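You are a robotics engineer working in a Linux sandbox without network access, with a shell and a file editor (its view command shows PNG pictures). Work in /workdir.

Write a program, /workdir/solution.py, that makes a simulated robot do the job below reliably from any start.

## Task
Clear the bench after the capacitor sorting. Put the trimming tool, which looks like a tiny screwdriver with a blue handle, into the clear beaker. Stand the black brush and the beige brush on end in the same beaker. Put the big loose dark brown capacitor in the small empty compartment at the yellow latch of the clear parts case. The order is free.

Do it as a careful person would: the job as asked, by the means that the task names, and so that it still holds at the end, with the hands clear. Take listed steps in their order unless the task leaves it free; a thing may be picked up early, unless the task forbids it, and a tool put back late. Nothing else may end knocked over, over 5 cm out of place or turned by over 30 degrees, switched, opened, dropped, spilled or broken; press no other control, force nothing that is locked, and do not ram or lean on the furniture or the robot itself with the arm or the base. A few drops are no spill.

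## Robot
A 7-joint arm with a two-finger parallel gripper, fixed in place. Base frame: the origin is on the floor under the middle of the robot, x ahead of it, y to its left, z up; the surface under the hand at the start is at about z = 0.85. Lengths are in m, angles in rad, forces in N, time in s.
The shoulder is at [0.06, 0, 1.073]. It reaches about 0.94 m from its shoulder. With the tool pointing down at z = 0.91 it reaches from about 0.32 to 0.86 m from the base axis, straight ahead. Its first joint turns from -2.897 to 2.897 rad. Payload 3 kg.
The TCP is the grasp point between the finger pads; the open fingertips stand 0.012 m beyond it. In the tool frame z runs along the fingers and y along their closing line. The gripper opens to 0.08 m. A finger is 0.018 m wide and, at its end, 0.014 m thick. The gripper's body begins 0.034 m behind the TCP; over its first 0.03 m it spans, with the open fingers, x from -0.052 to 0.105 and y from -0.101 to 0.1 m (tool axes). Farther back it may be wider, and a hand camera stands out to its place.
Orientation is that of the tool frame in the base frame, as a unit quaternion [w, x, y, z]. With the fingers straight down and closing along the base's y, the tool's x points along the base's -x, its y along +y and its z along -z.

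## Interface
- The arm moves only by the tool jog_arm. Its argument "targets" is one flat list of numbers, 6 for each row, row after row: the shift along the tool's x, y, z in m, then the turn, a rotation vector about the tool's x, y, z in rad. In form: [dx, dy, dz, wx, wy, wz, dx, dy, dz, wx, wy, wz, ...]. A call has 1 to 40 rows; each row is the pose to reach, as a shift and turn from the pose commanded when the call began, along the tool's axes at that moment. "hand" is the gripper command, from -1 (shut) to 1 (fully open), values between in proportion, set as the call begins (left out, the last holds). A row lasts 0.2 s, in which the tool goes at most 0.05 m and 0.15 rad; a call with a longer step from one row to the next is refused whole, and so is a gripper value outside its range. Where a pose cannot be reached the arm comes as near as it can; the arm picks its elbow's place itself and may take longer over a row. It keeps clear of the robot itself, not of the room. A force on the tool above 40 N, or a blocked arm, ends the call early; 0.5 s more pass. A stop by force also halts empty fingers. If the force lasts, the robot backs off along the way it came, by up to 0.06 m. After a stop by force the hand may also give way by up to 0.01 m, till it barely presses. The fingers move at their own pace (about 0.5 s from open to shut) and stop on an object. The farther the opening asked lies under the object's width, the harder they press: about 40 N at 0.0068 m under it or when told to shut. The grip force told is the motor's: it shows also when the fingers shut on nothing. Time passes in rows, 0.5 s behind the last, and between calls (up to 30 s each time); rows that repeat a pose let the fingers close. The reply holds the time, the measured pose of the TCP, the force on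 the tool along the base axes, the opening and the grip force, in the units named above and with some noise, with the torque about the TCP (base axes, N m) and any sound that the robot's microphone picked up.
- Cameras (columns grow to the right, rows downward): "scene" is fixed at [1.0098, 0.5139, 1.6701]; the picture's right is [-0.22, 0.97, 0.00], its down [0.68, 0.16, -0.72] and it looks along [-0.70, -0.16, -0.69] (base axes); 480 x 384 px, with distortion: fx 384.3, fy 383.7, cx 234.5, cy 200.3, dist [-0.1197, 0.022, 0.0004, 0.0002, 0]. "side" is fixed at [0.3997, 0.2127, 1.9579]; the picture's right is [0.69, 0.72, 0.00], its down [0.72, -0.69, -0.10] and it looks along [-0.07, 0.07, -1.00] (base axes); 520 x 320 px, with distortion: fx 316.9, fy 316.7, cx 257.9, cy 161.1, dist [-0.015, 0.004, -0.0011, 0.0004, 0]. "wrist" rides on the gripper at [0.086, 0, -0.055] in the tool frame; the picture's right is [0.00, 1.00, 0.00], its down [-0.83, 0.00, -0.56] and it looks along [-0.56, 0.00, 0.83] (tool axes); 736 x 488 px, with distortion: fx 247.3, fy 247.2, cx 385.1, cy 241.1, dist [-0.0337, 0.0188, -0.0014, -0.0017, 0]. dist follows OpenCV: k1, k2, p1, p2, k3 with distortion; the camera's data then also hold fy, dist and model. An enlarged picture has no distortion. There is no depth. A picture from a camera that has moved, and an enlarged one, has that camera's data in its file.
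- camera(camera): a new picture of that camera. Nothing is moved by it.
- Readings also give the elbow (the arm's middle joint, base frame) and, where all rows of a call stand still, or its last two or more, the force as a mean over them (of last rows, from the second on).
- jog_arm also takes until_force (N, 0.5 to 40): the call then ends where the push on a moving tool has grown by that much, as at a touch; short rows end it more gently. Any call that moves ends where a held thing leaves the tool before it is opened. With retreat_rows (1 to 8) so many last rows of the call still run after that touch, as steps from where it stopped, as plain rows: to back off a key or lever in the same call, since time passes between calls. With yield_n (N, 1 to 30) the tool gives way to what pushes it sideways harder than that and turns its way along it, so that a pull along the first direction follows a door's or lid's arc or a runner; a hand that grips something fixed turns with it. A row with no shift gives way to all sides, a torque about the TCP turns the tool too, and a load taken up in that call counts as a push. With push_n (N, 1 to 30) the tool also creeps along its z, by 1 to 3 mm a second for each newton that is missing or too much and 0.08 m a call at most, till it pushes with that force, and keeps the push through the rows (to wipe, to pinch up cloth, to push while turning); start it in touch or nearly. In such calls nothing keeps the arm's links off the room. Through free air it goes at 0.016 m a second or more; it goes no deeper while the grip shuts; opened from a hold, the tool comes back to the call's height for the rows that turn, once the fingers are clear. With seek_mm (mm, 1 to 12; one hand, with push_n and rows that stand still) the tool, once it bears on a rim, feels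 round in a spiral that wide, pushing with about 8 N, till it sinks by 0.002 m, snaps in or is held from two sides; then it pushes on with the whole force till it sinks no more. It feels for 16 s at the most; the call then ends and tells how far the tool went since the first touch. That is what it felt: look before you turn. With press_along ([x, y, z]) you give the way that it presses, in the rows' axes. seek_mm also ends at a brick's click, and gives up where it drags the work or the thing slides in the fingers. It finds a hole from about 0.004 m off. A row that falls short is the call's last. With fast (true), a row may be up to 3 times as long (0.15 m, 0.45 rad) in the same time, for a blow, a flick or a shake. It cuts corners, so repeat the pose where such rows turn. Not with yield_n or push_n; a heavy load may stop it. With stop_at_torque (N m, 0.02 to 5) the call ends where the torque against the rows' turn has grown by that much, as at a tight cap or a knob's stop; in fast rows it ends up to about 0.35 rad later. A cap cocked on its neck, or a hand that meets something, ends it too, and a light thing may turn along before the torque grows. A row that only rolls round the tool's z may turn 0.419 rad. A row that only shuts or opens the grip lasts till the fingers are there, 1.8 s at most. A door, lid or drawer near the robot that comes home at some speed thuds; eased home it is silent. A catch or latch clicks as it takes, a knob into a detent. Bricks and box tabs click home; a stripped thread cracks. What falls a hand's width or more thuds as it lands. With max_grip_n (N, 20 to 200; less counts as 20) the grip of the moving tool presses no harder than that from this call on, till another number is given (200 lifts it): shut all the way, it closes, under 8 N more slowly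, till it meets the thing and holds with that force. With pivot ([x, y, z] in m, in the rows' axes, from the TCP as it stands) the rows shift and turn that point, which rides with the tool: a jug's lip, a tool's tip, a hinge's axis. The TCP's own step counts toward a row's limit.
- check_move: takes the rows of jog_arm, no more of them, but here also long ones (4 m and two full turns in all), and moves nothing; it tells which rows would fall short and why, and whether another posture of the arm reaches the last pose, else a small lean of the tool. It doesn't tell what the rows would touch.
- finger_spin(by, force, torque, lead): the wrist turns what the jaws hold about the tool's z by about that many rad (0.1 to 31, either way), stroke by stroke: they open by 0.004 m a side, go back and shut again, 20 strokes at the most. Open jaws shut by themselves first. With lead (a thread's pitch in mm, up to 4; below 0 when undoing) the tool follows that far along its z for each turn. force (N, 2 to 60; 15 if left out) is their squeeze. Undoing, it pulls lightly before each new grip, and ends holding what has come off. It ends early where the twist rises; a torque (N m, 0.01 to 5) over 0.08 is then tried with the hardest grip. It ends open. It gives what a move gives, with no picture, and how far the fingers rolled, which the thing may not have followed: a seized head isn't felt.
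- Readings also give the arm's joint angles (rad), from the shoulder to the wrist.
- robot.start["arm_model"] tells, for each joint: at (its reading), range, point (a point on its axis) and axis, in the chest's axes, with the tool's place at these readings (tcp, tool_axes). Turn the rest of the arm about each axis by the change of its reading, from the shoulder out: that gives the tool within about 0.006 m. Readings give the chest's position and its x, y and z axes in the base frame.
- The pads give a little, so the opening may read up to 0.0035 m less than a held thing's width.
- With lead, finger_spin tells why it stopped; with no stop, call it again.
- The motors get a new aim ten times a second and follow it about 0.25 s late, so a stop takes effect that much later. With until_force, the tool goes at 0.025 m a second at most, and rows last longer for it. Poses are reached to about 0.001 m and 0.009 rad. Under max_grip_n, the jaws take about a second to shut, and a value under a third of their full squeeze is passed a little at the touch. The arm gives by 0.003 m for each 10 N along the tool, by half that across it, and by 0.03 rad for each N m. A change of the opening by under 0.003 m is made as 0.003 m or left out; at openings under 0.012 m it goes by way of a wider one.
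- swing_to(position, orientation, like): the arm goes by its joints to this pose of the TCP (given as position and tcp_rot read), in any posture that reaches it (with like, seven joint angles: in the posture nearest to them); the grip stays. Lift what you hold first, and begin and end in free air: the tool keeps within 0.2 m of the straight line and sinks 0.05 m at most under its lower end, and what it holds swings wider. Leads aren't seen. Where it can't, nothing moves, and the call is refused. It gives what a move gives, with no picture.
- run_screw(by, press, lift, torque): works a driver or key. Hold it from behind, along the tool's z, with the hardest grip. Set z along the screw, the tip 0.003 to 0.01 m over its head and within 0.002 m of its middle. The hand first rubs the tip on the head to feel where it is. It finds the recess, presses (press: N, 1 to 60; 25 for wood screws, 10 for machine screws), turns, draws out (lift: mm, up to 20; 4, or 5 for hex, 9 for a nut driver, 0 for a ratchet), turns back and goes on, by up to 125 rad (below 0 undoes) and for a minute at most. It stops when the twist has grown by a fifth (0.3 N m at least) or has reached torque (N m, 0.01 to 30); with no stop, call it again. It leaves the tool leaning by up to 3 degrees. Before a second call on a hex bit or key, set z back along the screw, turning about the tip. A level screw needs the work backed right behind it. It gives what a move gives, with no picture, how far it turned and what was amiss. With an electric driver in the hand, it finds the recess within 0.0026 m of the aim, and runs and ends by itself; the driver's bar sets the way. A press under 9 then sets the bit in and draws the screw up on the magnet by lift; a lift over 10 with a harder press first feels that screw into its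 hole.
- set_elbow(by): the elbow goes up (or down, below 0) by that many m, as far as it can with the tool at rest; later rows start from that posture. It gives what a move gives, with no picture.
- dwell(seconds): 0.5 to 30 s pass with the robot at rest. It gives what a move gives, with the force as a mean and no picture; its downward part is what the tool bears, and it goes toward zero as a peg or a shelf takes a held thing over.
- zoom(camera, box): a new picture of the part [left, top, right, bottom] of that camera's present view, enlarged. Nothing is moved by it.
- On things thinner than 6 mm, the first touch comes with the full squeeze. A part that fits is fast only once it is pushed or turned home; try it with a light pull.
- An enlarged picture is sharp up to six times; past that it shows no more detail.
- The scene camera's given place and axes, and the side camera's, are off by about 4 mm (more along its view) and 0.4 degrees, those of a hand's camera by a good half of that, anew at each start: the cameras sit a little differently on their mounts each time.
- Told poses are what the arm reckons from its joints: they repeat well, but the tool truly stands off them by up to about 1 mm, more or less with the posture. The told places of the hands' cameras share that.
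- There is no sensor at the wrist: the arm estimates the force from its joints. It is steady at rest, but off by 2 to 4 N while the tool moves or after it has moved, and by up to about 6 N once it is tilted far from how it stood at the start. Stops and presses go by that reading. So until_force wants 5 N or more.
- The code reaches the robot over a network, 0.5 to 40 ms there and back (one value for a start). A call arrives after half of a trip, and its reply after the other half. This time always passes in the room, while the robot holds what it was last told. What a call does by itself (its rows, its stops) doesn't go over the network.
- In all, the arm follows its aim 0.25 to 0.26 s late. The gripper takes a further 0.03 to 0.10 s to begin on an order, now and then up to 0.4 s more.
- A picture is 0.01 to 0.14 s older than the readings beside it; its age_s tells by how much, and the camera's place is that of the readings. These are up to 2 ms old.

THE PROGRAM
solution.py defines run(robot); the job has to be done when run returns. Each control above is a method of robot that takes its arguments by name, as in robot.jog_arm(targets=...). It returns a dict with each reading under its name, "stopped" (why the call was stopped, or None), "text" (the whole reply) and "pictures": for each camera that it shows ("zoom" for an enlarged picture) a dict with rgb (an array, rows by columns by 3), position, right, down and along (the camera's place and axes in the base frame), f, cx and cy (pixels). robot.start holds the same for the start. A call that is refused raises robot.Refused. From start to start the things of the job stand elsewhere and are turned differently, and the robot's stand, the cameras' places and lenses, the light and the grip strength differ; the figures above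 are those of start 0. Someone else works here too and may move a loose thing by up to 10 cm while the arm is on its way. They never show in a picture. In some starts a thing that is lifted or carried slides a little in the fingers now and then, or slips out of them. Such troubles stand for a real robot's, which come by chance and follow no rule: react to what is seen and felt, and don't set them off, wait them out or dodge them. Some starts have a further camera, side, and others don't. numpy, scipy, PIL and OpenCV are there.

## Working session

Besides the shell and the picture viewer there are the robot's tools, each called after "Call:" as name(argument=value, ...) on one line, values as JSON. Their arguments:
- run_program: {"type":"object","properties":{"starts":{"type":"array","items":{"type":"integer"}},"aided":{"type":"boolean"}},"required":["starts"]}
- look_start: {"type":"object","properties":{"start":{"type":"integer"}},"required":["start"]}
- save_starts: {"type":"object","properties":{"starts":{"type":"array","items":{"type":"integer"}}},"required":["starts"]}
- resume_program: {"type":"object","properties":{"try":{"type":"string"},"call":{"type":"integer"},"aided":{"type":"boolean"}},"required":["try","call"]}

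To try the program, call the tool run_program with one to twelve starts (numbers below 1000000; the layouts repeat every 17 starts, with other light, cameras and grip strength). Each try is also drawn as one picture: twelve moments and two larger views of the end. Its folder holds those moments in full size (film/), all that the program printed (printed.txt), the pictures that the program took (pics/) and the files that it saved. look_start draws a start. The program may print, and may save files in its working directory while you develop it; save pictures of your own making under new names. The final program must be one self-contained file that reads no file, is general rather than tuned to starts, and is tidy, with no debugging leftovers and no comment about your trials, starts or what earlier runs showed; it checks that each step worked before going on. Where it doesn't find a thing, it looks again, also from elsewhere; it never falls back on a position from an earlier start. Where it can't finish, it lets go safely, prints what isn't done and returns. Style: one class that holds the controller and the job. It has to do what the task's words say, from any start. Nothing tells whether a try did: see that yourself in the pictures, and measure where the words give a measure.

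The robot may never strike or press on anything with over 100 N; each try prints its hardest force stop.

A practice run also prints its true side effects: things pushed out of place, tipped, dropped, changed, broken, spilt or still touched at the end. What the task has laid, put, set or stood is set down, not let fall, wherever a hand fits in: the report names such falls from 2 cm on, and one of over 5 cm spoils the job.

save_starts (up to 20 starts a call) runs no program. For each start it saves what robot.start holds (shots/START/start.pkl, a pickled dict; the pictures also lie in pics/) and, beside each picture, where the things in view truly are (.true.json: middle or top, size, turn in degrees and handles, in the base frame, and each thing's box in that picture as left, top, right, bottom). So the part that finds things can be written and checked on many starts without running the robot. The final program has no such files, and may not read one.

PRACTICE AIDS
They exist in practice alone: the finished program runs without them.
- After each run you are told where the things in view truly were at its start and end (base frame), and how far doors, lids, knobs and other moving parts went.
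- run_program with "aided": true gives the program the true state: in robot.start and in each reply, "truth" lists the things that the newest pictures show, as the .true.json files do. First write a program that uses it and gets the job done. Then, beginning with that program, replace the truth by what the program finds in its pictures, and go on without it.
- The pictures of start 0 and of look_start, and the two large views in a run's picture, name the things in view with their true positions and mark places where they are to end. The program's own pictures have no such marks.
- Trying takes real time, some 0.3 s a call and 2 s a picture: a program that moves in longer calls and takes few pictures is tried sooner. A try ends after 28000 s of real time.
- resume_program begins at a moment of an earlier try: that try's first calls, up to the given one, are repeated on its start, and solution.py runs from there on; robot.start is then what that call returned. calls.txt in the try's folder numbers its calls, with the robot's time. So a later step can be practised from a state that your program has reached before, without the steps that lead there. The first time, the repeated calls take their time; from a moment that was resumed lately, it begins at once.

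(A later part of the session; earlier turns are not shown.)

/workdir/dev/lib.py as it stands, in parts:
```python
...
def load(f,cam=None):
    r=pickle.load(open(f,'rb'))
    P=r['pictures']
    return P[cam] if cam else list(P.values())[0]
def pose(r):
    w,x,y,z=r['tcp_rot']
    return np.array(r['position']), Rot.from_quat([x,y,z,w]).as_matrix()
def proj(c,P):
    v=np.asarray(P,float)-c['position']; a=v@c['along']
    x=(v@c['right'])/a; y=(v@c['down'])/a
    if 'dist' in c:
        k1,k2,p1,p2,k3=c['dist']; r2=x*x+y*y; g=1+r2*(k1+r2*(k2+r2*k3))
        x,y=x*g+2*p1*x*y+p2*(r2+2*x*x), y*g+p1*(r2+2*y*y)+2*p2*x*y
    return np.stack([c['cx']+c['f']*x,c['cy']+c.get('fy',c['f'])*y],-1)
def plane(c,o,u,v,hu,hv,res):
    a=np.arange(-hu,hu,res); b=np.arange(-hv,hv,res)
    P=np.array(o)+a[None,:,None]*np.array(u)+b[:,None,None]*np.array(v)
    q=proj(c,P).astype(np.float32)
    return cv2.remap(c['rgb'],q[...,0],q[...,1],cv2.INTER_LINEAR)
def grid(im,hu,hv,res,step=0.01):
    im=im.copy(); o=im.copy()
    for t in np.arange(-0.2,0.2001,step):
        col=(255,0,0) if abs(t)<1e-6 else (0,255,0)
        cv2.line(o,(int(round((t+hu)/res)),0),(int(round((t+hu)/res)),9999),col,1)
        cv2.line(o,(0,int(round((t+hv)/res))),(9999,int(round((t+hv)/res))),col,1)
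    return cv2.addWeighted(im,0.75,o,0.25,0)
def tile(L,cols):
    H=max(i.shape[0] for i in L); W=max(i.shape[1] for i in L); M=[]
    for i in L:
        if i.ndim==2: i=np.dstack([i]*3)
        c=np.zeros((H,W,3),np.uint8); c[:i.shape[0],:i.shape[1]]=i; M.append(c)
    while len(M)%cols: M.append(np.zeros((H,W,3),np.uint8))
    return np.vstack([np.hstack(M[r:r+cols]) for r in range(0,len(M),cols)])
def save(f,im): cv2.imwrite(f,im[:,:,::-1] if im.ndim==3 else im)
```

Call:
run_program(starts=[17,18,19,20,21,22,23,24,25], aided=true)

```text
start 17: the program ran to its end; ended at 32 s after 25 calls; force stops 0; side effects: none; picture: runs/005_start17/film.png
truly, at the start (base frame, m): trimming tool middle [0.047, 0.546, 0.854], turned 73.0 degrees; lab beaker middle [0.488, 0.281, 0.897], turned -23.0 degrees; board brush middle [0.256, 0.564, 0.855], turned -160.0 degrees; flux brush middle [0.501, 0.119, 0.855], turned -55.0 degrees; 4700 microfarad radial capacitor middle [0.132, 0.61, 0.859], turned -118.0 degrees; empty latch compartment top [0.445, 0.713, 0.852], turned -60.0 degrees
truly, at the end (base frame, m): trimming tool middle [0.047, 0.546, 0.854], turned 73.0 degrees; lab beaker middle [0.488, 0.281, 0.897], turned -23.0 degrees; board brush middle [0.256, 0.564, 0.855], turned -160.0 degrees; flux brush middle [0.501, 0.119, 0.855], turned -55.0 degrees; 4700 microfarad radial capacitor middle [0.132, 0.61, 0.859], turned -118.0 degrees; empty latch compartment top [0.445, 0.713, 0.852], turned -60.0 degrees; board jig middle [0.82, 0.156, 0.861], turned -45.0 degrees; 12 volt circuit board middle [0.82, 0.156, 0.879], turned -45.0 degrees; alcohol pump dish middle [0.849, 0.0, 0.929], slid to -0.0 (shut 0.0, open 0.007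); alcohol dispenser middle [0.849, 0.0, 0.884], turned -45.0 degrees; stock sheet middle [0.657, 0.402, 0.85], its own corners [[0.476, 0.416, 0.851], [0.705, 0.227, 0.85], [0.839, 0.389, 0.851], [0.61, 0.578, 0.85]], 100% lying open; used fume filter middle [0.892, 0.228, 0.936], turned -45.0 degrees; flux tin middle [0.916, 0.06, 0.859], turned -45.0 degrees; fume fan middle [0.911, 0.246, 0.92], turned -45.0 degrees
truly, parts that move: alcohol pump dish slides from 0 (shut) to 7 (open) mm: -0 at the start, -0 to -0 on the way, -0 at the end; fan switch slides from 0 (shut) to 14 (open) mm: 0 at the start, 0 to 0 on the way, 0 at the end; case latch slides from 12 (shut) to 0 (open) mm: 0 at the start, 0 to 0 on the way, 0 at the end

start 18: the program ran to its end; ended at 31 s after 25 calls; force stops 0; side effects: none; picture: runs/005_start18/film.png
truly, at the start (base frame, m): trimming tool middle [0.15, 0.445, 0.854], turned -22.0 degrees; lab beaker middle [0.417, 0.214, 0.897], turned -130.0 degrees; board brush middle [0.326, 0.425, 0.855], turned -131.0 degrees; flux brush middle [0.271, 0.302, 0.855], turned -83.0 degrees; 4700 microfarad radial capacitor middle [0.145, 0.611, 0.859], turned 139.0 degrees; empty latch compartment top [0.445, 0.713, 0.852], turned -60.0 degrees; 680 microfarad radial capacitor middle [0.395, 0.521, 0.856], turned 166.0 degrees; 680 microfarad radial capacitor middle [0.423, 0.527, 0.859], turned 139.0 degrees; 680 microfarad radial capacitor middle [0.43, 0.537, 0.86], turned 141.0 degrees; 680 microfarad radial capacitor middle [0.46, 0.516, 0.856], turned -105.0 degrees; 680 microfarad radial capacitor middle [0.394, 0.541, 0.858], turned 143.0 degrees; 680 microfarad radial capacitor middle [0.408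, 0.548, 0.856], turned 142.0 degrees; 680 microfarad radial capacitor middle [0.452, 0.53, 0.856], turned -97.0 degrees; 680 microfarad radial capacitor middle [0.426, 0.551, 0.86], turned 173.0 degrees; 680 microfarad radial capacitor middle [0.382, 0.538, 0.856], turned -50.0 degrees; 680 microfarad radial capacitor middle [0.475, 0.541, 0.856], turned -73.0 degrees
truly, at the end (base frame, m): trimming tool middle [0.15, 0.445, 0.854], turned -22.0 degrees; lab beaker middle [0.417, 0.214, 0.897], turned -130.0 degrees; board brush middle [0.326, 0.425, 0.855], turned -131.0 degrees; flux brush middle [0.271, 0.302, 0.855], turned -83.0 degrees; 4700 microfarad radial capacitor middle [0.145, 0.611, 0.859], turned 139.0 degrees; empty latch compartment top [0.445, 0.713, 0.852], turned -60.0 degrees; 680 microfarad radial capacitor middle [0.395, 0.521, 0.856], turned 166.0 degrees; 680 microfarad radial capacitor middle [0.423, 0.527, 0.859], turned 139.0 degrees; stock sheet middle [0.657, 0.403, 0.85], its own corners [[0.476, 0.416, 0.851], [0.705, 0.227, 0.85], [0.839, 0.389, 0.851], [0.61, 0.578, 0.85]], 100% lying open; 680 microfarad radial capacitor middle [0.43, 0.537, 0.86], turned 141.0 degrees; 680 microfarad radial capacitor middle [0.46, 0.516, 0.856], turned -105.0 degrees; 680 microfarad radial capacitor middle [0.394, 0.541, 0.858], turned 143.0 degrees; 680 microfarad radial capacitor middle [0.408, 0.548, 0.856], turned 142.0 degrees; 680 microfarad radial capacitor middle [0.452, 0.53, 0.856], turned -97.0 degrees; 680 microfarad radial capacitor middle [0.426, 0.551, 0.86], turned 173.0 degrees; 680 microfarad radial capacitor middle [0.382, 0.538, 0.856], turned -50.0 degrees
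truly, parts that move: alcohol pump dish slides from 0 (shut) to 7 (open) mm: -0 at the start, -0 to -0 on the way, -0 at the end; case latch slides from 12 (shut) to 0 (open) mm: 0 at the start, 0 to 0 on the way, 0 at the end

start 19: the program ran to its end; ended at 27 s after 25 calls; force stops 0; side effects: none; picture: runs/005_start19/film.png
truly, at the start (base frame, m): trimming tool middle [0.225, 0.518, 0.854], turned -82.0 degrees; lab beaker middle [0.293, 0.31, 0.897], turned 109.0 degrees; board brush middle [0.166, 0.578, 0.855], turned -137.0 degrees; flux brush middle [0.419, 0.271, 0.855], turned 13.0 degrees; 4700 microfarad radial capacitor middle [0.098, 0.597, 0.859], turned 132.0 degrees; empty latch compartment top [0.409, 0.677, 0.852], turned -60.0 degrees; 680 microfarad radial capacitor middle [0.36, 0.485, 0.856], turned 166.0 degrees; 680 microfarad radial capacitor middle [0.388, 0.492, 0.859], turned 139.0 degrees; 680 microfarad radial capacitor middle [0.395, 0.502, 0.86], turned 141.0 degrees; 680 microfarad radial capacitor middle [0.359, 0.505, 0.858], turned 143.0 degrees; 680 microfarad radial capacitor middle [0.424, 0.48, 0.856], turned -105.0 degrees; 680 microfarad radial capacitor middle [0.372, 0.513, 0.856], turned 142.0 degrees; 680 microfarad radial capacitor middle [0.391, 0.515, 0.86], turned 173.0 degrees; 680 microfarad radial capacitor middle [0.347, 0.502, 0.856], turned -50.0 degrees; 680 microfarad radial capacitor middle [0.416, 0.495, 0.856], turned -97.0 degrees; 680 microfarad radial capacitor middle [0.4, 0.527, 0.859], turned 173.0 degrees
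truly, at the end (base frame, m): trimming tool middle [0.225, 0.518, 0.854], turned -82.0 degrees; lab beaker middle [0.293, 0.31, 0.897], turned 109.0 degrees; board brush middle [0.166, 0.578, 0.855], turned -137.0 degrees; flux brush middle [0.419, 0.271, 0.855], turned 13.0 degrees; 4700 microfarad radial capacitor middle [0.098, 0.597, 0.859], turned 132.0 degrees; empty latch compartment top [0.409, 0.677, 0.852], turned -60.0 degrees; 1000 microfarad axial capacitor middle [0.122, 0.691, 0.857], turned 18.0 degrees; 1000 microfarad axial capacitor middle [0.101, 0.716, 0.862], turned 67.0 degrees; 1000 microfarad axial capacitor middle [0.118, 0.715, 0.857], turned -115.0 degrees; 1000 microfarad axial capacitor middle [0.15, 0.696, 0.858], turned 31.0 degrees; 1000 microfarad axial capacitor middle [0.166, 0.684, 0.857], turned 31.0 degrees; 1000 microfarad axial capacitor middle [0.141, 0.724, 0.857], turned 89.0 degrees; 1000 microfarad axial capacitor middle [0.111, 0.751, 0.858], turned 78.0 degrees; 1000 microfarad axial capacitor middle [0.176, 0.706, 0.857], turned 20.0 degrees; 1000 microfarad axial capacitor middle [0.129, 0.75, 0.857], turned 75.0 degrees; 1000 microfarad axial capacitor middle [0.164, 0.723, 0.857], turned -35.0 degrees
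truly, parts that move: fan switch slides from 0 (shut) to 14 (open) mm: 0 at the start, 0 to 0 on the way, 0 at the end; alcohol pump dish slides from 0 (shut) to 7 (open) mm: -0 at the start, -0 to -0 on the way, -0 at the end; case latch slides from 12 (shut) to 0 (open) mm: 0 at the start, 0 to 0 on the way, 0 at the end

start 20: the program ran to its end; ended at 35 s after 25 calls; force stops 0; side effects: none; picture: runs/005_start20/film.png
truly, at the start (base frame, m): trimming tool middle [-0.03, 0.576, 0.854], turned 166.0 degrees; lab beaker middle [0.24, 0.274, 0.897], turned 118.0 degrees; board brush middle [0.096, 0.442, 0.855], turned -180.0 degrees; flux brush middle [0.319, 0.352, 0.855], turned -25.0 degrees; 4700 microfarad radial capacitor middle [0.073, 0.664, 0.859], turned -64.0 degrees; empty latch compartment top [0.374, 0.713, 0.852], turned -60.0 degrees; 680 microfarad radial capacitor middle [0.312, 0.538, 0.856], turned -50.0 degrees; 680 microfarad radial capacitor middle [0.317, 0.555, 0.856], turned -37.0 degrees; 680 microfarad radial capacitor middle [0.324, 0.541, 0.858], turned 143.0 degrees; film capacitor middle [0.233, 0.666, 0.854], turned -91.0 degrees; 680 microfarad radial capacitor middle [0.324, 0.521, 0.856], turned 166.0 degrees; film capacitor middle [0.261, 0.647, 0.854], turned 42.0 degrees; 680 microfarad radial capacitor middle [0.323, 0.565, 0.856], turned -89.0 degrees; case latch middle [0.334, 0.689, 0.907], slid to 0.0 (shut 0.012, open 0.0); 680 microfarad radial capacitor middle [0.335, 0.565, 0.86], turned -89.0 degrees; 1000 microfarad axial capacitor middle [0.171, 0.71, 0.857], turned 19.0 degrees
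truly, at the end (base frame, m): trimming tool middle [-0.03, 0.576, 0.854], turned 166.0 degrees; lab beaker middle [0.24, 0.274, 0.897], turned 118.0 degrees; board brush middle [0.096, 0.442, 0.855], turned -180.0 degrees; flux brush middle [0.319, 0.352, 0.855], turned -25.0 degrees; 4700 microfarad radial capacitor middle [0.073, 0.664, 0.859], turned -64.0 degrees; empty latch compartment top [0.374, 0.713, 0.852], turned -60.0 degrees; 1000 microfarad axial capacitor middle [0.086, 0.726, 0.857], turned 18.0 degrees; 1000 microfarad axial capacitor middle [0.065, 0.751, 0.862], turned 68.0 degrees; 1000 microfarad axial capacitor middle [0.082, 0.751, 0.857], turned -115.0 degrees; 1000 microfarad axial capacitor middle [0.114, 0.731, 0.858], turned 31.0 degrees; 1000 microfarad axial capacitor middle [0.13, 0.719, 0.857], turned 31.0 degrees; 1000 microfarad axial capacitor middle [0.105, 0.759, 0.857], turned 89.0 degrees; 1000 microfarad axial capacitor middle [0.076, 0.787, 0.858], turned 78.0 degrees; 1000 microfarad axial capacitor middle [0.14, 0.742, 0.857], turned 20.0 degrees; 1000 microfarad axial capacitor middle [0.093, 0.785, 0.857], turned 75.0 degrees; 1000 microfarad axial capacitor middle [0.171, 0.71, 0.857], turned 19.0 degrees
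truly, parts that move: case latch slides from 12 (shut) to 0 (open) mm: 0 at the start, 0 to 0 on the way, 0 at the end; alcohol pump dish slides from 0 (shut) to 7 (open) mm: -0 at the start, -0 to -0 on the way, -0 at the end; fan switch slides from 0 (shut) to 14 (open) mm: 0 at the start, 0 to 0 on the way, 0 at the end; fan rotor turns from 0 (shut) to 360 (open) degrees: -0 at the start, -0 to -0 on the way, -0 at the end

start 21: the program ran to its end; ended at 32 s after 25 calls; force stops 0; side effects: none; picture: runs/005_start21/film.png
truly, at the start (base frame, m): trimming tool middle [0.163, 0.525, 0.854], turned 20.0 degrees; lab beaker middle [0.418, 0.221, 0.897], turned -115.0 degrees; board brush middle [0.231, 0.4, 0.855], turned -147.0 degrees; flux brush middle [0.489, 0.302, 0.855], turned 113.0 degrees; 4700 microfarad radial capacitor middle [0.071, 0.551, 0.859], turned 102.0 degrees; empty latch compartment top [0.445, 0.713, 0.852], turned -60.0 degrees; 680 microfarad radial capacitor middle [0.395, 0.521, 0.856], turned 166.0 degrees; 680 microfarad radial capacitor middle [0.424, 0.527, 0.859], turned 139.0 degrees; 680 microfarad radial capacitor middle [0.395, 0.541, 0.858], turned 143.0 degrees; 680 microfarad radial capacitor middle [0.43, 0.537, 0.86], turned 141.0 degrees
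truly, at the end (base frame, m): trimming tool middle [0.163, 0.525, 0.854], turned 20.0 degrees; lab beaker middle [0.418, 0.221, 0.897], turned -115.0 degrees; board brush middle [0.231, 0.4, 0.855], turned -147.0 degrees; flux brush middle [0.489, 0.302, 0.855], turned 113.0 degrees; 4700 microfarad radial capacitor middle [0.071, 0.551, 0.859], turned 102.0 degrees; empty latch compartment top [0.445, 0.713, 0.852], turned -60.0 degrees; 1000 microfarad axial capacitor middle [0.157, 0.726, 0.857], turned 18.0 degrees; 1000 microfarad axial capacitor middle [0.136, 0.751, 0.862], turned 67.0 degrees; 1000 microfarad axial capacitor middle [0.153, 0.751, 0.857], turned -115.0 degrees; 1000 microfarad axial capacitor middle [0.185, 0.731, 0.858], turned 31.0 degrees; 1000 microfarad axial capacitor middle [0.201, 0.719, 0.857], turned 31.0 degrees; 1000 microfarad axial capacitor middle [0.176, 0.759, 0.857], turned 89.0 degrees; 1000 microfarad axial capacitor middle [0.147, 0.787, 0.858], turned 78.0 degrees; 1000 microfarad axial capacitor middle [0.212, 0.742, 0.857], turned 20.0 degrees; 1000 microfarad axial capacitor middle [0.164, 0.785, 0.857], turned 75.0 degrees; 1000 microfarad axial capacitor middle [0.242, 0.71, 0.857], turned 19.0 degrees
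truly, parts that move: alcohol pump dish slides from 0 (shut) to 7 (open) mm: -0 at the start, -0 to -0 on the way, -0 at the end; case latch slides from 12 (shut) to 0 (open) mm: 0 at the start, 0 to 0 on the way, 0 at the end

start 22: the program ran to its end; ended at 33 s after 25 calls; force stops 0; side effects: none; picture: runs/005_start22/film.png
truly, at the start (base frame, m): trimming tool middle [0.15, 0.525, 0.854], turned 150.0 degrees; lab beaker middle [0.335, 0.27, 0.897], turned -152.0 degrees; board brush middle [0.232, 0.43, 0.855], turned -148.0 degrees; flux brush middle [0.487, 0.29, 0.855], turned 24.0 degrees; 4700 microfarad radial capacitor middle [0.135, 0.624, 0.859], turned 78.0 degrees; empty latch compartment top [0.445, 0.713, 0.852], turned -60.0 degrees; 1000 microfarad axial capacitor middle [0.157, 0.726, 0.857], turned 18.0 degrees; 1000 microfarad axial capacitor middle [0.136, 0.751, 0.862], turned 68.0 degrees; 1000 microfarad axial capacitor middle [0.201, 0.719, 0.857], turned 31.0 degrees; 1000 microfarad axial capacitor middle [0.185, 0.731, 0.858], turned 31.0 degrees; 1000 microfarad axial capacitor middle [0.153, 0.751, 0.857], turned -115.0 degrees; 1000 microfarad axial capacitor middle [0.176, 0.759, 0.857], turned 89.0 degrees; 1000 microfarad axial capacitor middle [0.241, 0.71, 0.857], turned 19.0 degrees; 1000 microfarad axial capacitor middle [0.233, 0.723, 0.86], turned -158.0 degrees
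truly, at the end (base frame, m): trimming tool middle [0.15, 0.525, 0.854], turned 150.0 degrees; lab beaker middle [0.335, 0.27, 0.897], turned -152.0 degrees; board brush middle [0.232, 0.43, 0.855], turned -148.0 degrees; flux brush middle [0.487, 0.29, 0.855], turned 24.0 degrees; 4700 microfarad radial capacitor middle [0.135, 0.624, 0.859], turned 78.0 degrees; empty latch compartment top [0.445, 0.713, 0.852], turned -60.0 degrees; 1000 microfarad axial capacitor middle [0.157, 0.726, 0.857], turned 18.0 degrees; 1000 microfarad axial capacitor middle [0.201, 0.719, 0.857], turned 31.0 degrees; 1000 microfarad axial capacitor middle [0.185, 0.731, 0.858], turned 31.0 degrees; 1000 microfarad axial capacitor middle [0.241, 0.71, 0.857], turned 19.0 degrees; 1000 microfarad axial capacitor middle [0.153, 0.751, 0.857], turned -115.0 degrees; 1000 microfarad axial capacitor middle [0.233, 0.723, 0.86], turned -158.0 degrees; 1000 microfarad axial capacitor middle [0.211, 0.742, 0.857], turned 20.0 degrees; 1000 microfarad axial capacitor middle [0.136, 0.751, 0.862], turned 68.0 degrees; 1000 microfarad axial capacitor middle [0.176, 0.759, 0.857], turned 89.0 degrees; 1000 microfarad axial capacitor middle [0.199, 0.759, 0.857], turned -35.0 degrees
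truly, parts that move: alcohol pump dish slides from 0 (shut) to 7 (open) mm: -0 at the start, -0 to -0 on the way, -0 at the end; fan switch slides from 0 (shut) to 14 (open) mm: 0 at the start, 0 to 0 on the way, 0 at the end; case latch slides from 12 (shut) to 0 (open) mm: 0 at the start, 0 to 0 on the way, 0 at the end

start 23: the program ran to its end; ended at 31 s after 25 calls; force stops 0; side effects: none; picture: runs/005_start23/film.png
truly, at the start (base frame, m): trimming tool middle [0.276, 0.415, 0.854], turned -160.0 degrees; lab beaker middle [0.375, 0.234, 0.897], turned -128.0 degrees; board brush middle [0.095, 0.456, 0.855], turned -50.0 degrees; flux brush middle [0.46, 0.188, 0.855], turned 61.0 degrees; 4700 microfarad radial capacitor middle [0.178, 0.601, 0.859], turned -160.0 degrees; empty latch compartment top [0.48, 0.677, 0.852], turned -60.0 degrees; 680 microfarad radial capacitor middle [0.418, 0.502, 0.856], turned -50.0 degrees; 680 microfarad radial capacitor middle [0.423, 0.52, 0.856], turned -37.0 degrees; 680 microfarad radial capacitor middle [0.43, 0.505, 0.858], turned 143.0 degrees; 680 microfarad radial capacitor middle [0.43, 0.485, 0.856], turned 166.0 degrees; case latch middle [0.44, 0.654, 0.907], slid to 0.0 (shut 0.012, open 0.0); 680 microfarad radial capacitor middle [0.429, 0.53, 0.856], turned -89.0 degrees; 680 microfarad radial capacitor middle [0.441, 0.529, 0.86], turned -89.0 degrees; 680 microfarad radial capacitor middle [0.443, 0.513, 0.856], turned 142.0 degrees; 680 microfarad radial capacitor middle [0.454, 0.524, 0.859], turned -89.0 degrees; 680 microfarad radial capacitor middle [0.459, 0.492, 0.859], turned 139.0 degrees
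truly, at the end (base frame, m): trimming tool middle [0.276, 0.415, 0.854], turned -160.0 degrees; lab beaker middle [0.375, 0.234, 0.897], turned -128.0 degrees; board brush middle [0.095, 0.456, 0.855], turned -50.0 degrees; flux brush middle [0.46, 0.188, 0.855], turned 61.0 degrees; 4700 microfarad radial capacitor middle [0.178, 0.601, 0.859], turned -160.0 degrees; empty latch compartment top [0.48, 0.677, 0.852], turned -60.0 degrees; 1000 microfarad axial capacitor middle [0.193, 0.691, 0.857], turned 18.0 degrees; 1000 microfarad axial capacitor middle [0.172, 0.716, 0.862], turned 67.0 degrees; 1000 microfarad axial capacitor middle [0.221, 0.696, 0.858], turned 31.0 degrees; 1000 microfarad axial capacitor middle [0.236, 0.684, 0.857], turned 31.0 degrees; 1000 microfarad axial capacitor middle [0.189, 0.715, 0.857], turned -115.0 degrees; 1000 microfarad axial capacitor middle [0.212, 0.724, 0.857], turned 89.0 degrees; 1000 microfarad axial capacitor middle [0.277, 0.675, 0.857], turned 19.0 degrees; 1000 microfarad axial capacitor middle [0.247, 0.706, 0.857], turned 20.0 degrees; 1000 microfarad axial capacitor middle [0.268, 0.687, 0.86], turned -158.0 degrees; 1000 microfarad axial capacitor middle [0.182, 0.751, 0.858], turned 78.0 degrees
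truly, parts that move: case latch slides from 12 (shut) to 0 (open) mm: 0 at the start, 0 to 0 on the way, 0 at the end; alcohol pump dish slides from 0 (shut) to 7 (open) mm: -0 at the start, -0 to -0 on the way, -0 at the end

start 24: the program ran to its end; ended at 26 s after 23 calls; force stops 0; side effects: none; picture: runs/005_start24/film.png
truly, at the start (base frame, m): trimming tool middle [0.462, 0.329, 0.854], turned 83.0 degrees; lab beaker middle [0.511, -0.226, 0.897], turned -81.0 degrees; board brush middle [0.36, 0.257, 0.855], turned 45.0 degrees; flux brush middle [0.504, -0.046, 0.855], turned -174.0 degrees; 4700 microfarad radial capacitor middle [0.394, 0.364, 0.859], turned 141.0 degrees; empty latch compartment top [0.769, 0.189, 0.852], turned -105.0 degrees; stock sheet middle [0.699, -0.18, 0.85], its own corners [[0.581, -0.043, 0.851], [0.609, -0.338, 0.85], [0.818, -0.318, 0.851], [0.79, -0.023, 0.85]], 100% lying open; 680 microfarad radial capacitor middle [0.597, 0.089, 0.856], turned 121.0 degrees; 680 microfarad radial capacitor middle [0.622, 0.073, 0.859], turned 94.0 degrees; 680 microfarad radial capacitor middle [0.634, 0.075, 0.86], turned 96.0 degrees; 680 microfarad radial capacitor middle [0.64, 0.039, 0.856], turned -150.0 degrees
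truly, at the end (base frame, m): trimming tool middle [0.462, 0.329, 0.854], turned 83.0 degrees; lab beaker middle [0.511, -0.226, 0.897], turned -81.0 degrees; board brush middle [0.36, 0.257, 0.855], turned 45.0 degrees; flux brush middle [0.504, -0.046, 0.855], turned -174.0 degrees; 4700 microfarad radial capacitor middle [0.394, 0.364, 0.859], turned 141.0 degrees; empty latch compartment top [0.769, 0.189, 0.852], turned -105.0 degrees; stock sheet middle [0.699, -0.18, 0.85], its own corners [[0.581, -0.043, 0.851], [0.609, -0.338, 0.85], [0.818, -0.318, 0.851], [0.79, -0.023, 0.85]], 100% lying open; board jig middle [0.64, -0.47, 0.861], turned -90.0 degrees; 12 volt circuit board middle [0.64, -0.47, 0.879], turned -90.0 degrees; used fume filter middle [0.742, -0.47, 0.936], turned -90.0 degrees; 680 microfarad radial capacitor middle [0.64, 0.039, 0.856], turned -150.0 degrees; 680 microfarad radial capacitor middle [0.622, 0.073, 0.859], turned 94.0 degrees; fan switch middle [0.786, -0.463, 0.998], slid to 0.0 (shut 0.0, open 0.014); 680 microfarad radial capacitor middle [0.634, 0.075, 0.86], turned 96.0 degrees; 680 microfarad radial capacitor middle [0.597, 0.089, 0.856], turned 121.0 degrees; 680 microfarad radial capacitor middle [0.644, 0.055, 0.856], turned -142.0 degrees
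truly, parts that move: fan switch slides from 0 (shut) to 14 (open) mm: 0 at the start, 0 to 0 on the way, 0 at the end; case latch slides from 12 (shut) to 0 (open) mm: 0 at the start, 0 to 0 on the way, 0 at the end; alcohol pump dish slides from 0 (shut) to 7 (open) mm: -0 at the start, -0 to -0 on the way, -0 at the end

start 25: the program ran to its end; ended at 34 s after 25 calls; force stops 0; side effects: none; picture: runs/005_start25/film.png
truly, at the start (base frame, m): trimming tool middle [0.064, 0.502, 0.854], turned 131.0 degrees; lab beaker middle [0.43, 0.387, 0.897], turned 130.0 degrees; board brush middle [0.234, 0.41, 0.855], turned 7.0 degrees; flux brush middle [0.419, 0.208, 0.855], turned -95.0 degrees; 4700 microfarad radial capacitor middle [0.075, 0.592, 0.859], turned -119.0 degrees; empty latch compartment top [0.445, 0.713, 0.852], turned -60.0 degrees
truly, at the end (base frame, m): trimming tool middle [0.064, 0.502, 0.854], turned 131.0 degrees; lab beaker middle [0.43, 0.387, 0.897], turned 130.0 degrees; board brush middle [0.234, 0.41, 0.855], turned 7.0 degrees; flux brush middle [0.419, 0.208, 0.855], turned -95.0 degrees; 4700 microfarad radial capacitor middle [0.075, 0.592, 0.859], turned -119.0 degrees; empty latch compartment top [0.445, 0.713, 0.852], turned -60.0 degrees; 1000 microfarad axial capacitor middle [0.157, 0.726, 0.857], turned 18.0 degrees; 1000 microfarad axial capacitor middle [0.136, 0.751, 0.862], turned 67.0 degrees; 1000 microfarad axial capacitor middle [0.185, 0.731, 0.858], turned 31.0 degrees; 1000 microfarad axial capacitor middle [0.201, 0.719, 0.857], turned 31.0 degrees; 1000 microfarad axial capacitor middle [0.153, 0.751, 0.857], turned -115.0 degrees; 1000 microfarad axial capacitor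 middle [0.176, 0.759, 0.857], turned 89.0 degrees; 1000 microfarad axial capacitor middle [0.242, 0.71, 0.857], turned 19.0 degrees; 1000 microfarad axial capacitor middle [0.212, 0.742, 0.857], turned 20.0 degrees; 1000 microfarad axial capacitor middle [0.233, 0.723, 0.86], turned -158.0 degrees; 1000 microfarad axial capacitor middle [0.147, 0.787, 0.858], turned 78.0 degrees
truly, parts that move: alcohol pump dish slides from 0 (shut) to 7 (open) mm: -0 at the start, -0 to -0 on the way, -0 at the end; case latch slides from 12 (shut) to 0 (open) mm: 0 at the start, 0 to 0 on the way, 0 at the end
```

```bash
cd /workdir; cat > /tmp/c.py <<'E'
import sys; sys.path.insert(0,'/workdir/dev')
from lib import *
L=[]
for s in [18,20,23,24]:
    D=pickle.load(open(f'/workdir/runs/005_start{s}/data.pkl','rb'))['data']
    S=[d for d in D if d['tag']=='survey']
    print(s,[d['tag'][:6] for d in D])
    L+=[cv2.resize(d['pic']['rgb'],None,fx=0.62,fy=0.62,interpolation=cv2.INTER_AREA) for d in (S+S)[:4]]
save('/tmp/t.png',tile(L,4))
E
python3 /tmp/c.py
```

```text
18 ['survey', 'survey', 'survey', 'survey', '4700 m', 'trimmi', 'empty ', 'empty ', 'board ', 'flux b', 'lab be', 'lab be']
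20 ['survey', 'survey', 'survey', 'survey', 'flux b', 'lab be', 'lab be', 'empty ', 'empty ', 'board ', '4700 m', 'trimmi']
23 ['survey', 'survey', 'survey', 'survey', 'flux b', 'lab be', 'lab be', 'empty ', 'empty ', 'trimmi', '4700 m', 'board ']
24 ['survey', 'survey', 'survey', '4700 m', 'board ', 'trimmi', 'empty ', 'empty ', 'flux b', 'lab be', 'lab be']
```

View /tmp/t.png

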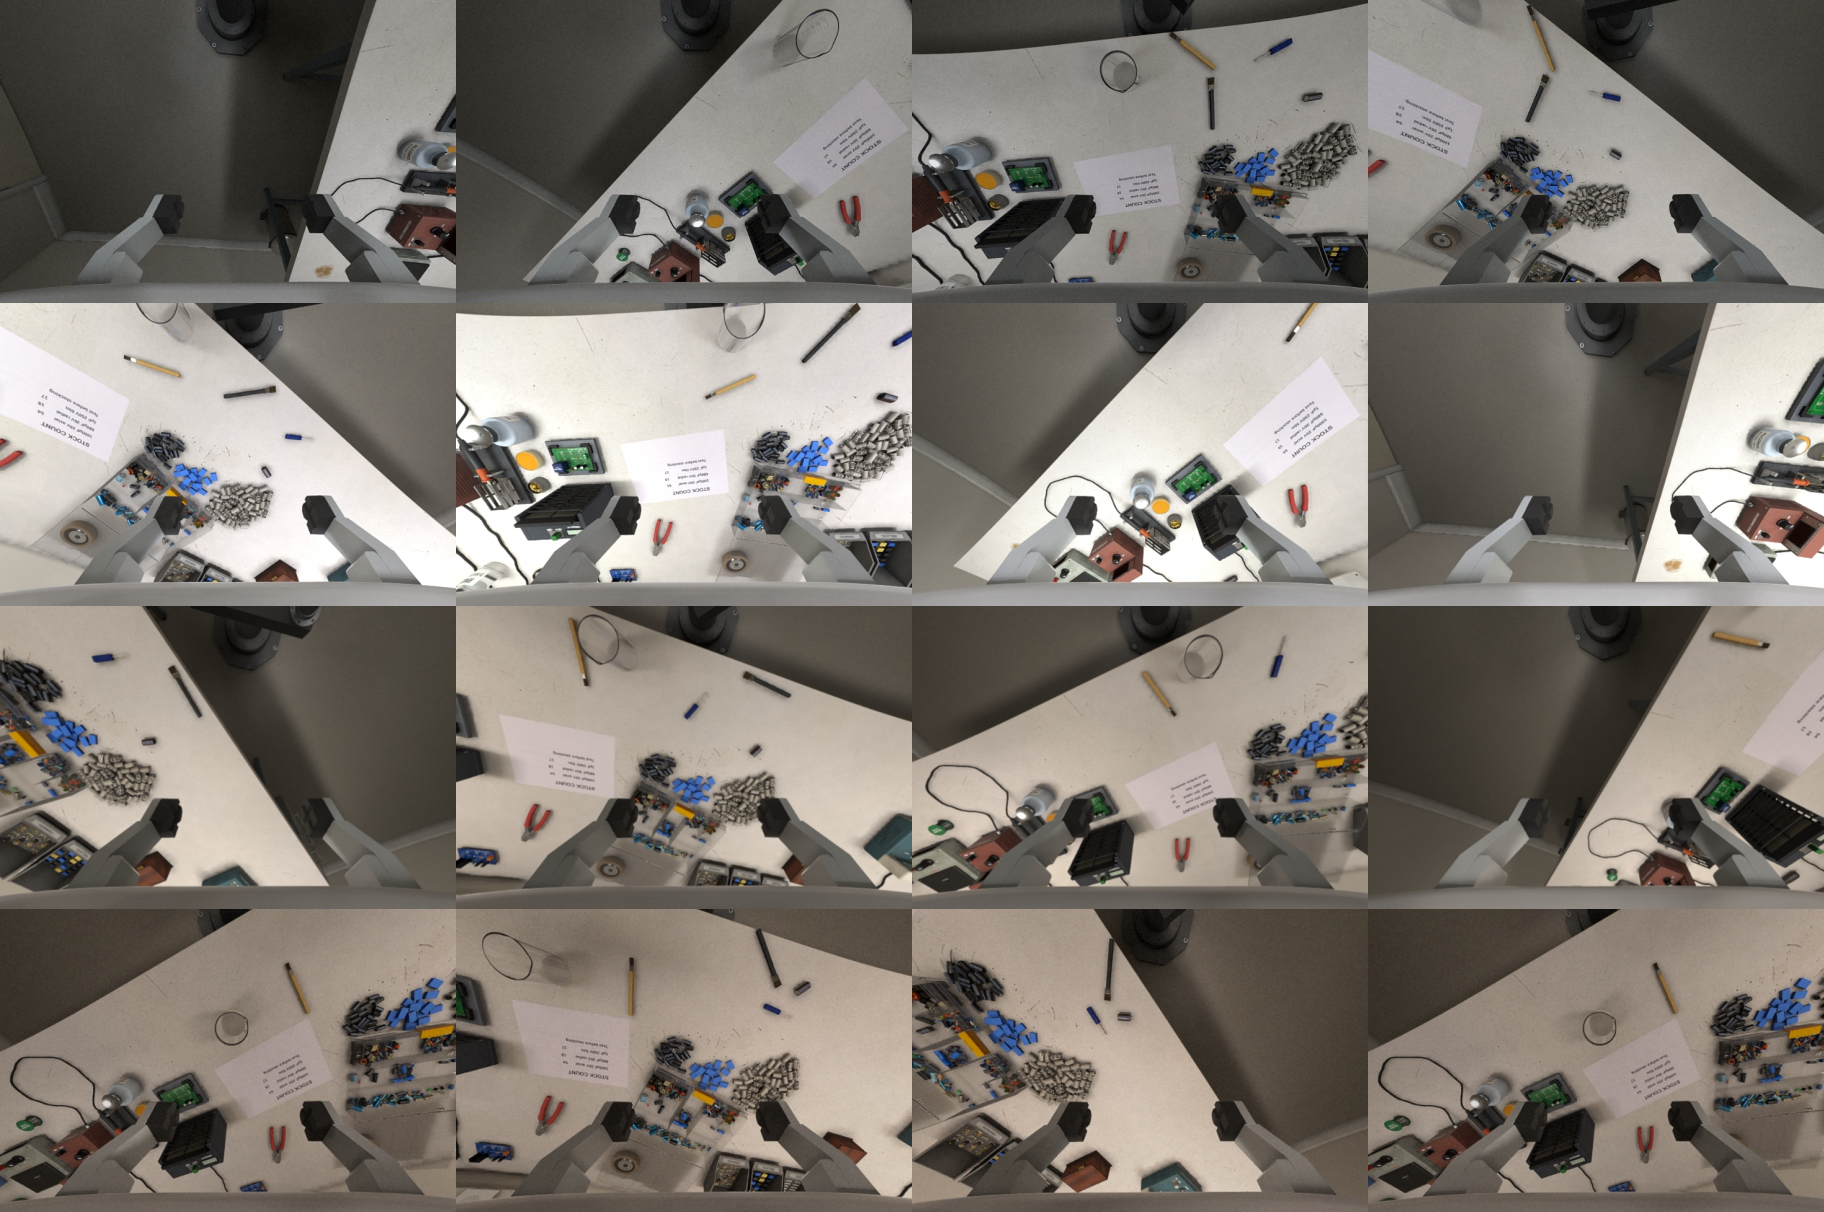

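```bash
cd /workdir; cat > /tmp/c.py <<'E'
import sys; sys.path.insert(0,'/workdir/dev')
from lib import *
rows=[]
np.set_printoptions(precision=2,suppress=True,linewidth=200)
for s in range(17,26):
    D=pickle.load(open(f'/workdir/runs/005_start{s}/data.pkl','rb'))['data']
    row=[]; out=[]
    for name,z,hu in [('trimming tool',0.857,0.05),('board brush',0.857,0.075),('flux brush',0.857,0.075),('4700 microfarad radial capacitor',0.859,0.03)]:
        d=[d for d in D if d['tag']==name][0]; t=[t for t in d['truth'] if t['name']==name][0]
        a=np.radians(t['yaw']); u=np.array([np.cos(a),np.sin(a),0]); v=np.array([u[1],-u[0],0])
        im=plane(d['pic'],[*t['centre'][:2],z],u,v,hu,0.02,0.0003)
        row.append(grid(im,hu,0.02,0.0003))
        f=im.astype(float); w=np.median(np.vstack([f[:10],f[-10:]]).reshape(-1,3),0)
        s0={'t':-0.017,'b':-0.02,'f':-0.015,'4':-0.004}[name[0]]
        x=int((s0+hu)/0.0003); hw=8 if name[0]!='4' else 24
        out.append(f[67-hw:67+hw,x-30:x+30].mean((0,1))/w)
    print(s,w,*out)
    rows.append(np.hstack(row))
save('/tmp/t.png',np.vstack(rows))
E
python3 /tmp/c.py
```

```text
17 [136. 131. 118.] [0.11 0.18 0.48] [0.24 0.25 0.25] [0.9  0.73 0.44] [0.39 0.38 0.41]
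18 [126. 123. 118.] [0.15 0.23 0.58] [0.25 0.26 0.27] [0.95 0.78 0.51] [0.42 0.41 0.45]
19 [137. 129. 120.] [0.16 0.23 0.55] [0.29 0.3  0.31] [0.93 0.76 0.46] [0.48 0.48 0.53]
20 [175. 169. 165.] [0.14 0.22 0.55] [0.25 0.26 0.27] [0.87 0.78 0.6 ] [0.48 0.48 0.52]
21 [167. 154. 143.] [0.14 0.21 0.52] [0.24 0.25 0.25] [0.8  0.65 0.41] [0.44 0.43 0.47]
22 [128. 119. 107.] [0.12 0.19 0.49] [0.28 0.29 0.3 ] [0.9  0.74 0.46] [0.43 0.43 0.48]
23 [163. 152. 139.] [0.18 0.24 0.54] [0.27 0.28 0.29] [0.94 0.78 0.48] [0.53 0.53 0.58]
24 [137.5 125.  113. ] [0.16 0.23 0.56] [0.26 0.26 0.26] [0.87 0.72 0.45] [0.49 0.48 0.53]
25 [157. 156. 152.] [0.14 0.23 0.55] [0.23 0.24 0.24] [0.93 0.78 0.48] [0.47 0.46 0.52]
```

View /tmp/t.png

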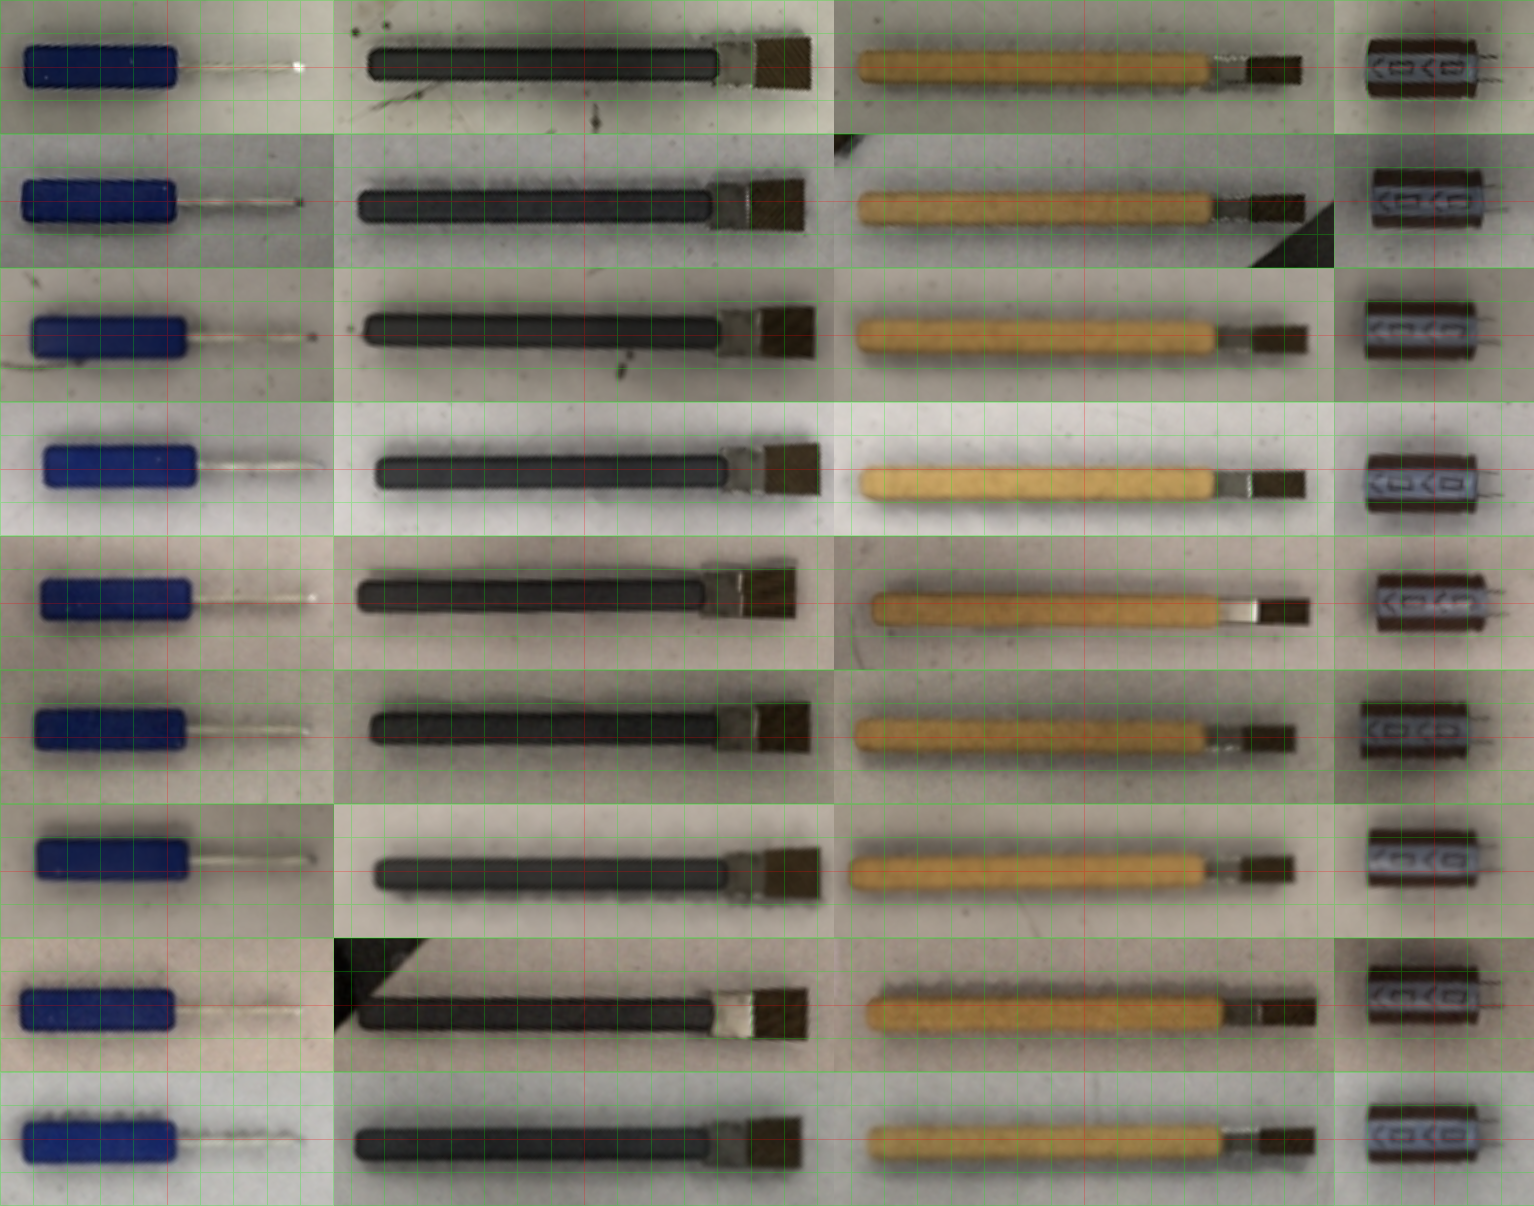

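```bash
cd /workdir; cat > /tmp/c.py <<'E'
import sys; sys.path.insert(0,'/workdir/dev')
from lib import *
rows=[]
for s in [17,20,23]:
    D=pickle.load(open(f'/workdir/runs/005_start{s}/data.pkl','rb'))['data']
    d=D[5]; p,R=pose(d['now']); c=d['pic']
    print(s,np.round(R.T@(c['position']-p),4),np.round(R.T@c['along'],4),np.round(R.T@c['right'],4),c['f'],c['cx'],c['cy'],c['dist'],d['now']['width'])
    G=[]
    for e in D:
        g=np.log(e['pic']['rgb'].mean(2)+10).astype(np.float32)
        G.append(np.hypot(cv2.Sobel(g,-1,1,0),cv2.Sobel(g,-1,0,1)))
    G=np.clip(np.median(G,0)*150,0,255).astype(np.uint8)
    M=np.clip(np.median([e['pic']['rgb'] for e in D],0)*1.5,0,255).astype(np.uint8)
    k=4; out=[]
    for im in [M,np.dstack([G]*3)]:
        big=cv2.resize(im,None,fx=k,fy=k,interpolation=cv2.INTER_CUBIC)
        g=d['now']['width']/2
        for sg in (-1,1):
            for P in [(0.009,g,0.012),(0.009,g+0.0145,0.012),(0.009,g,-0.005),(-0.009,g,-0.005),(-0.009,g,0.012),(0.009,g+0.0145,-0.005),(0.0105,g+0.0255,-0.022)]:
                q=proj(c,p+R@(np.array(P)*[1,sg,1]))
                cv2.circle(big,tuple(np.round((q+0.5)*k-0.5).astype(int).tolist()),2,(255,0,0),-1)
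        out+= [big[300*k:400*k,200*k:305*k],big[300*k:400*k,465*k:570*k]]
    rows.append(np.hstack(out))
save('/tmp/t.png',np.vstack(rows))
E
python3 /tmp/c.py
```

```text
17 [ 0.086   0.0001 -0.0554] [-5.637e-01  2.000e-04  8.259e-01] [ 1.e-04  1.e+00 -2.e-04] 247.3 385.1 241.1 [-0.0337  0.0188 -0.0014 -0.0017  0.    ] 0.08
20 [ 0.0859  0.0003 -0.0556] [-5.612e-01 -4.000e-04  8.277e-01] [-1.8e-03  1.0e+00 -7.0e-04] 247.3 385.1 241.1 [-0.0337  0.0188 -0.0014 -0.0017  0.    ] 0.0801
23 [ 0.0858 -0.0001 -0.0553] [-5.609e-01 -8.000e-04  8.279e-01] [-2.e-03  1.e+00 -3.e-04] 247.3 385.1 241.1 [-0.0337  0.0188 -0.0014 -0.0017  0.    ] 0.0801
```

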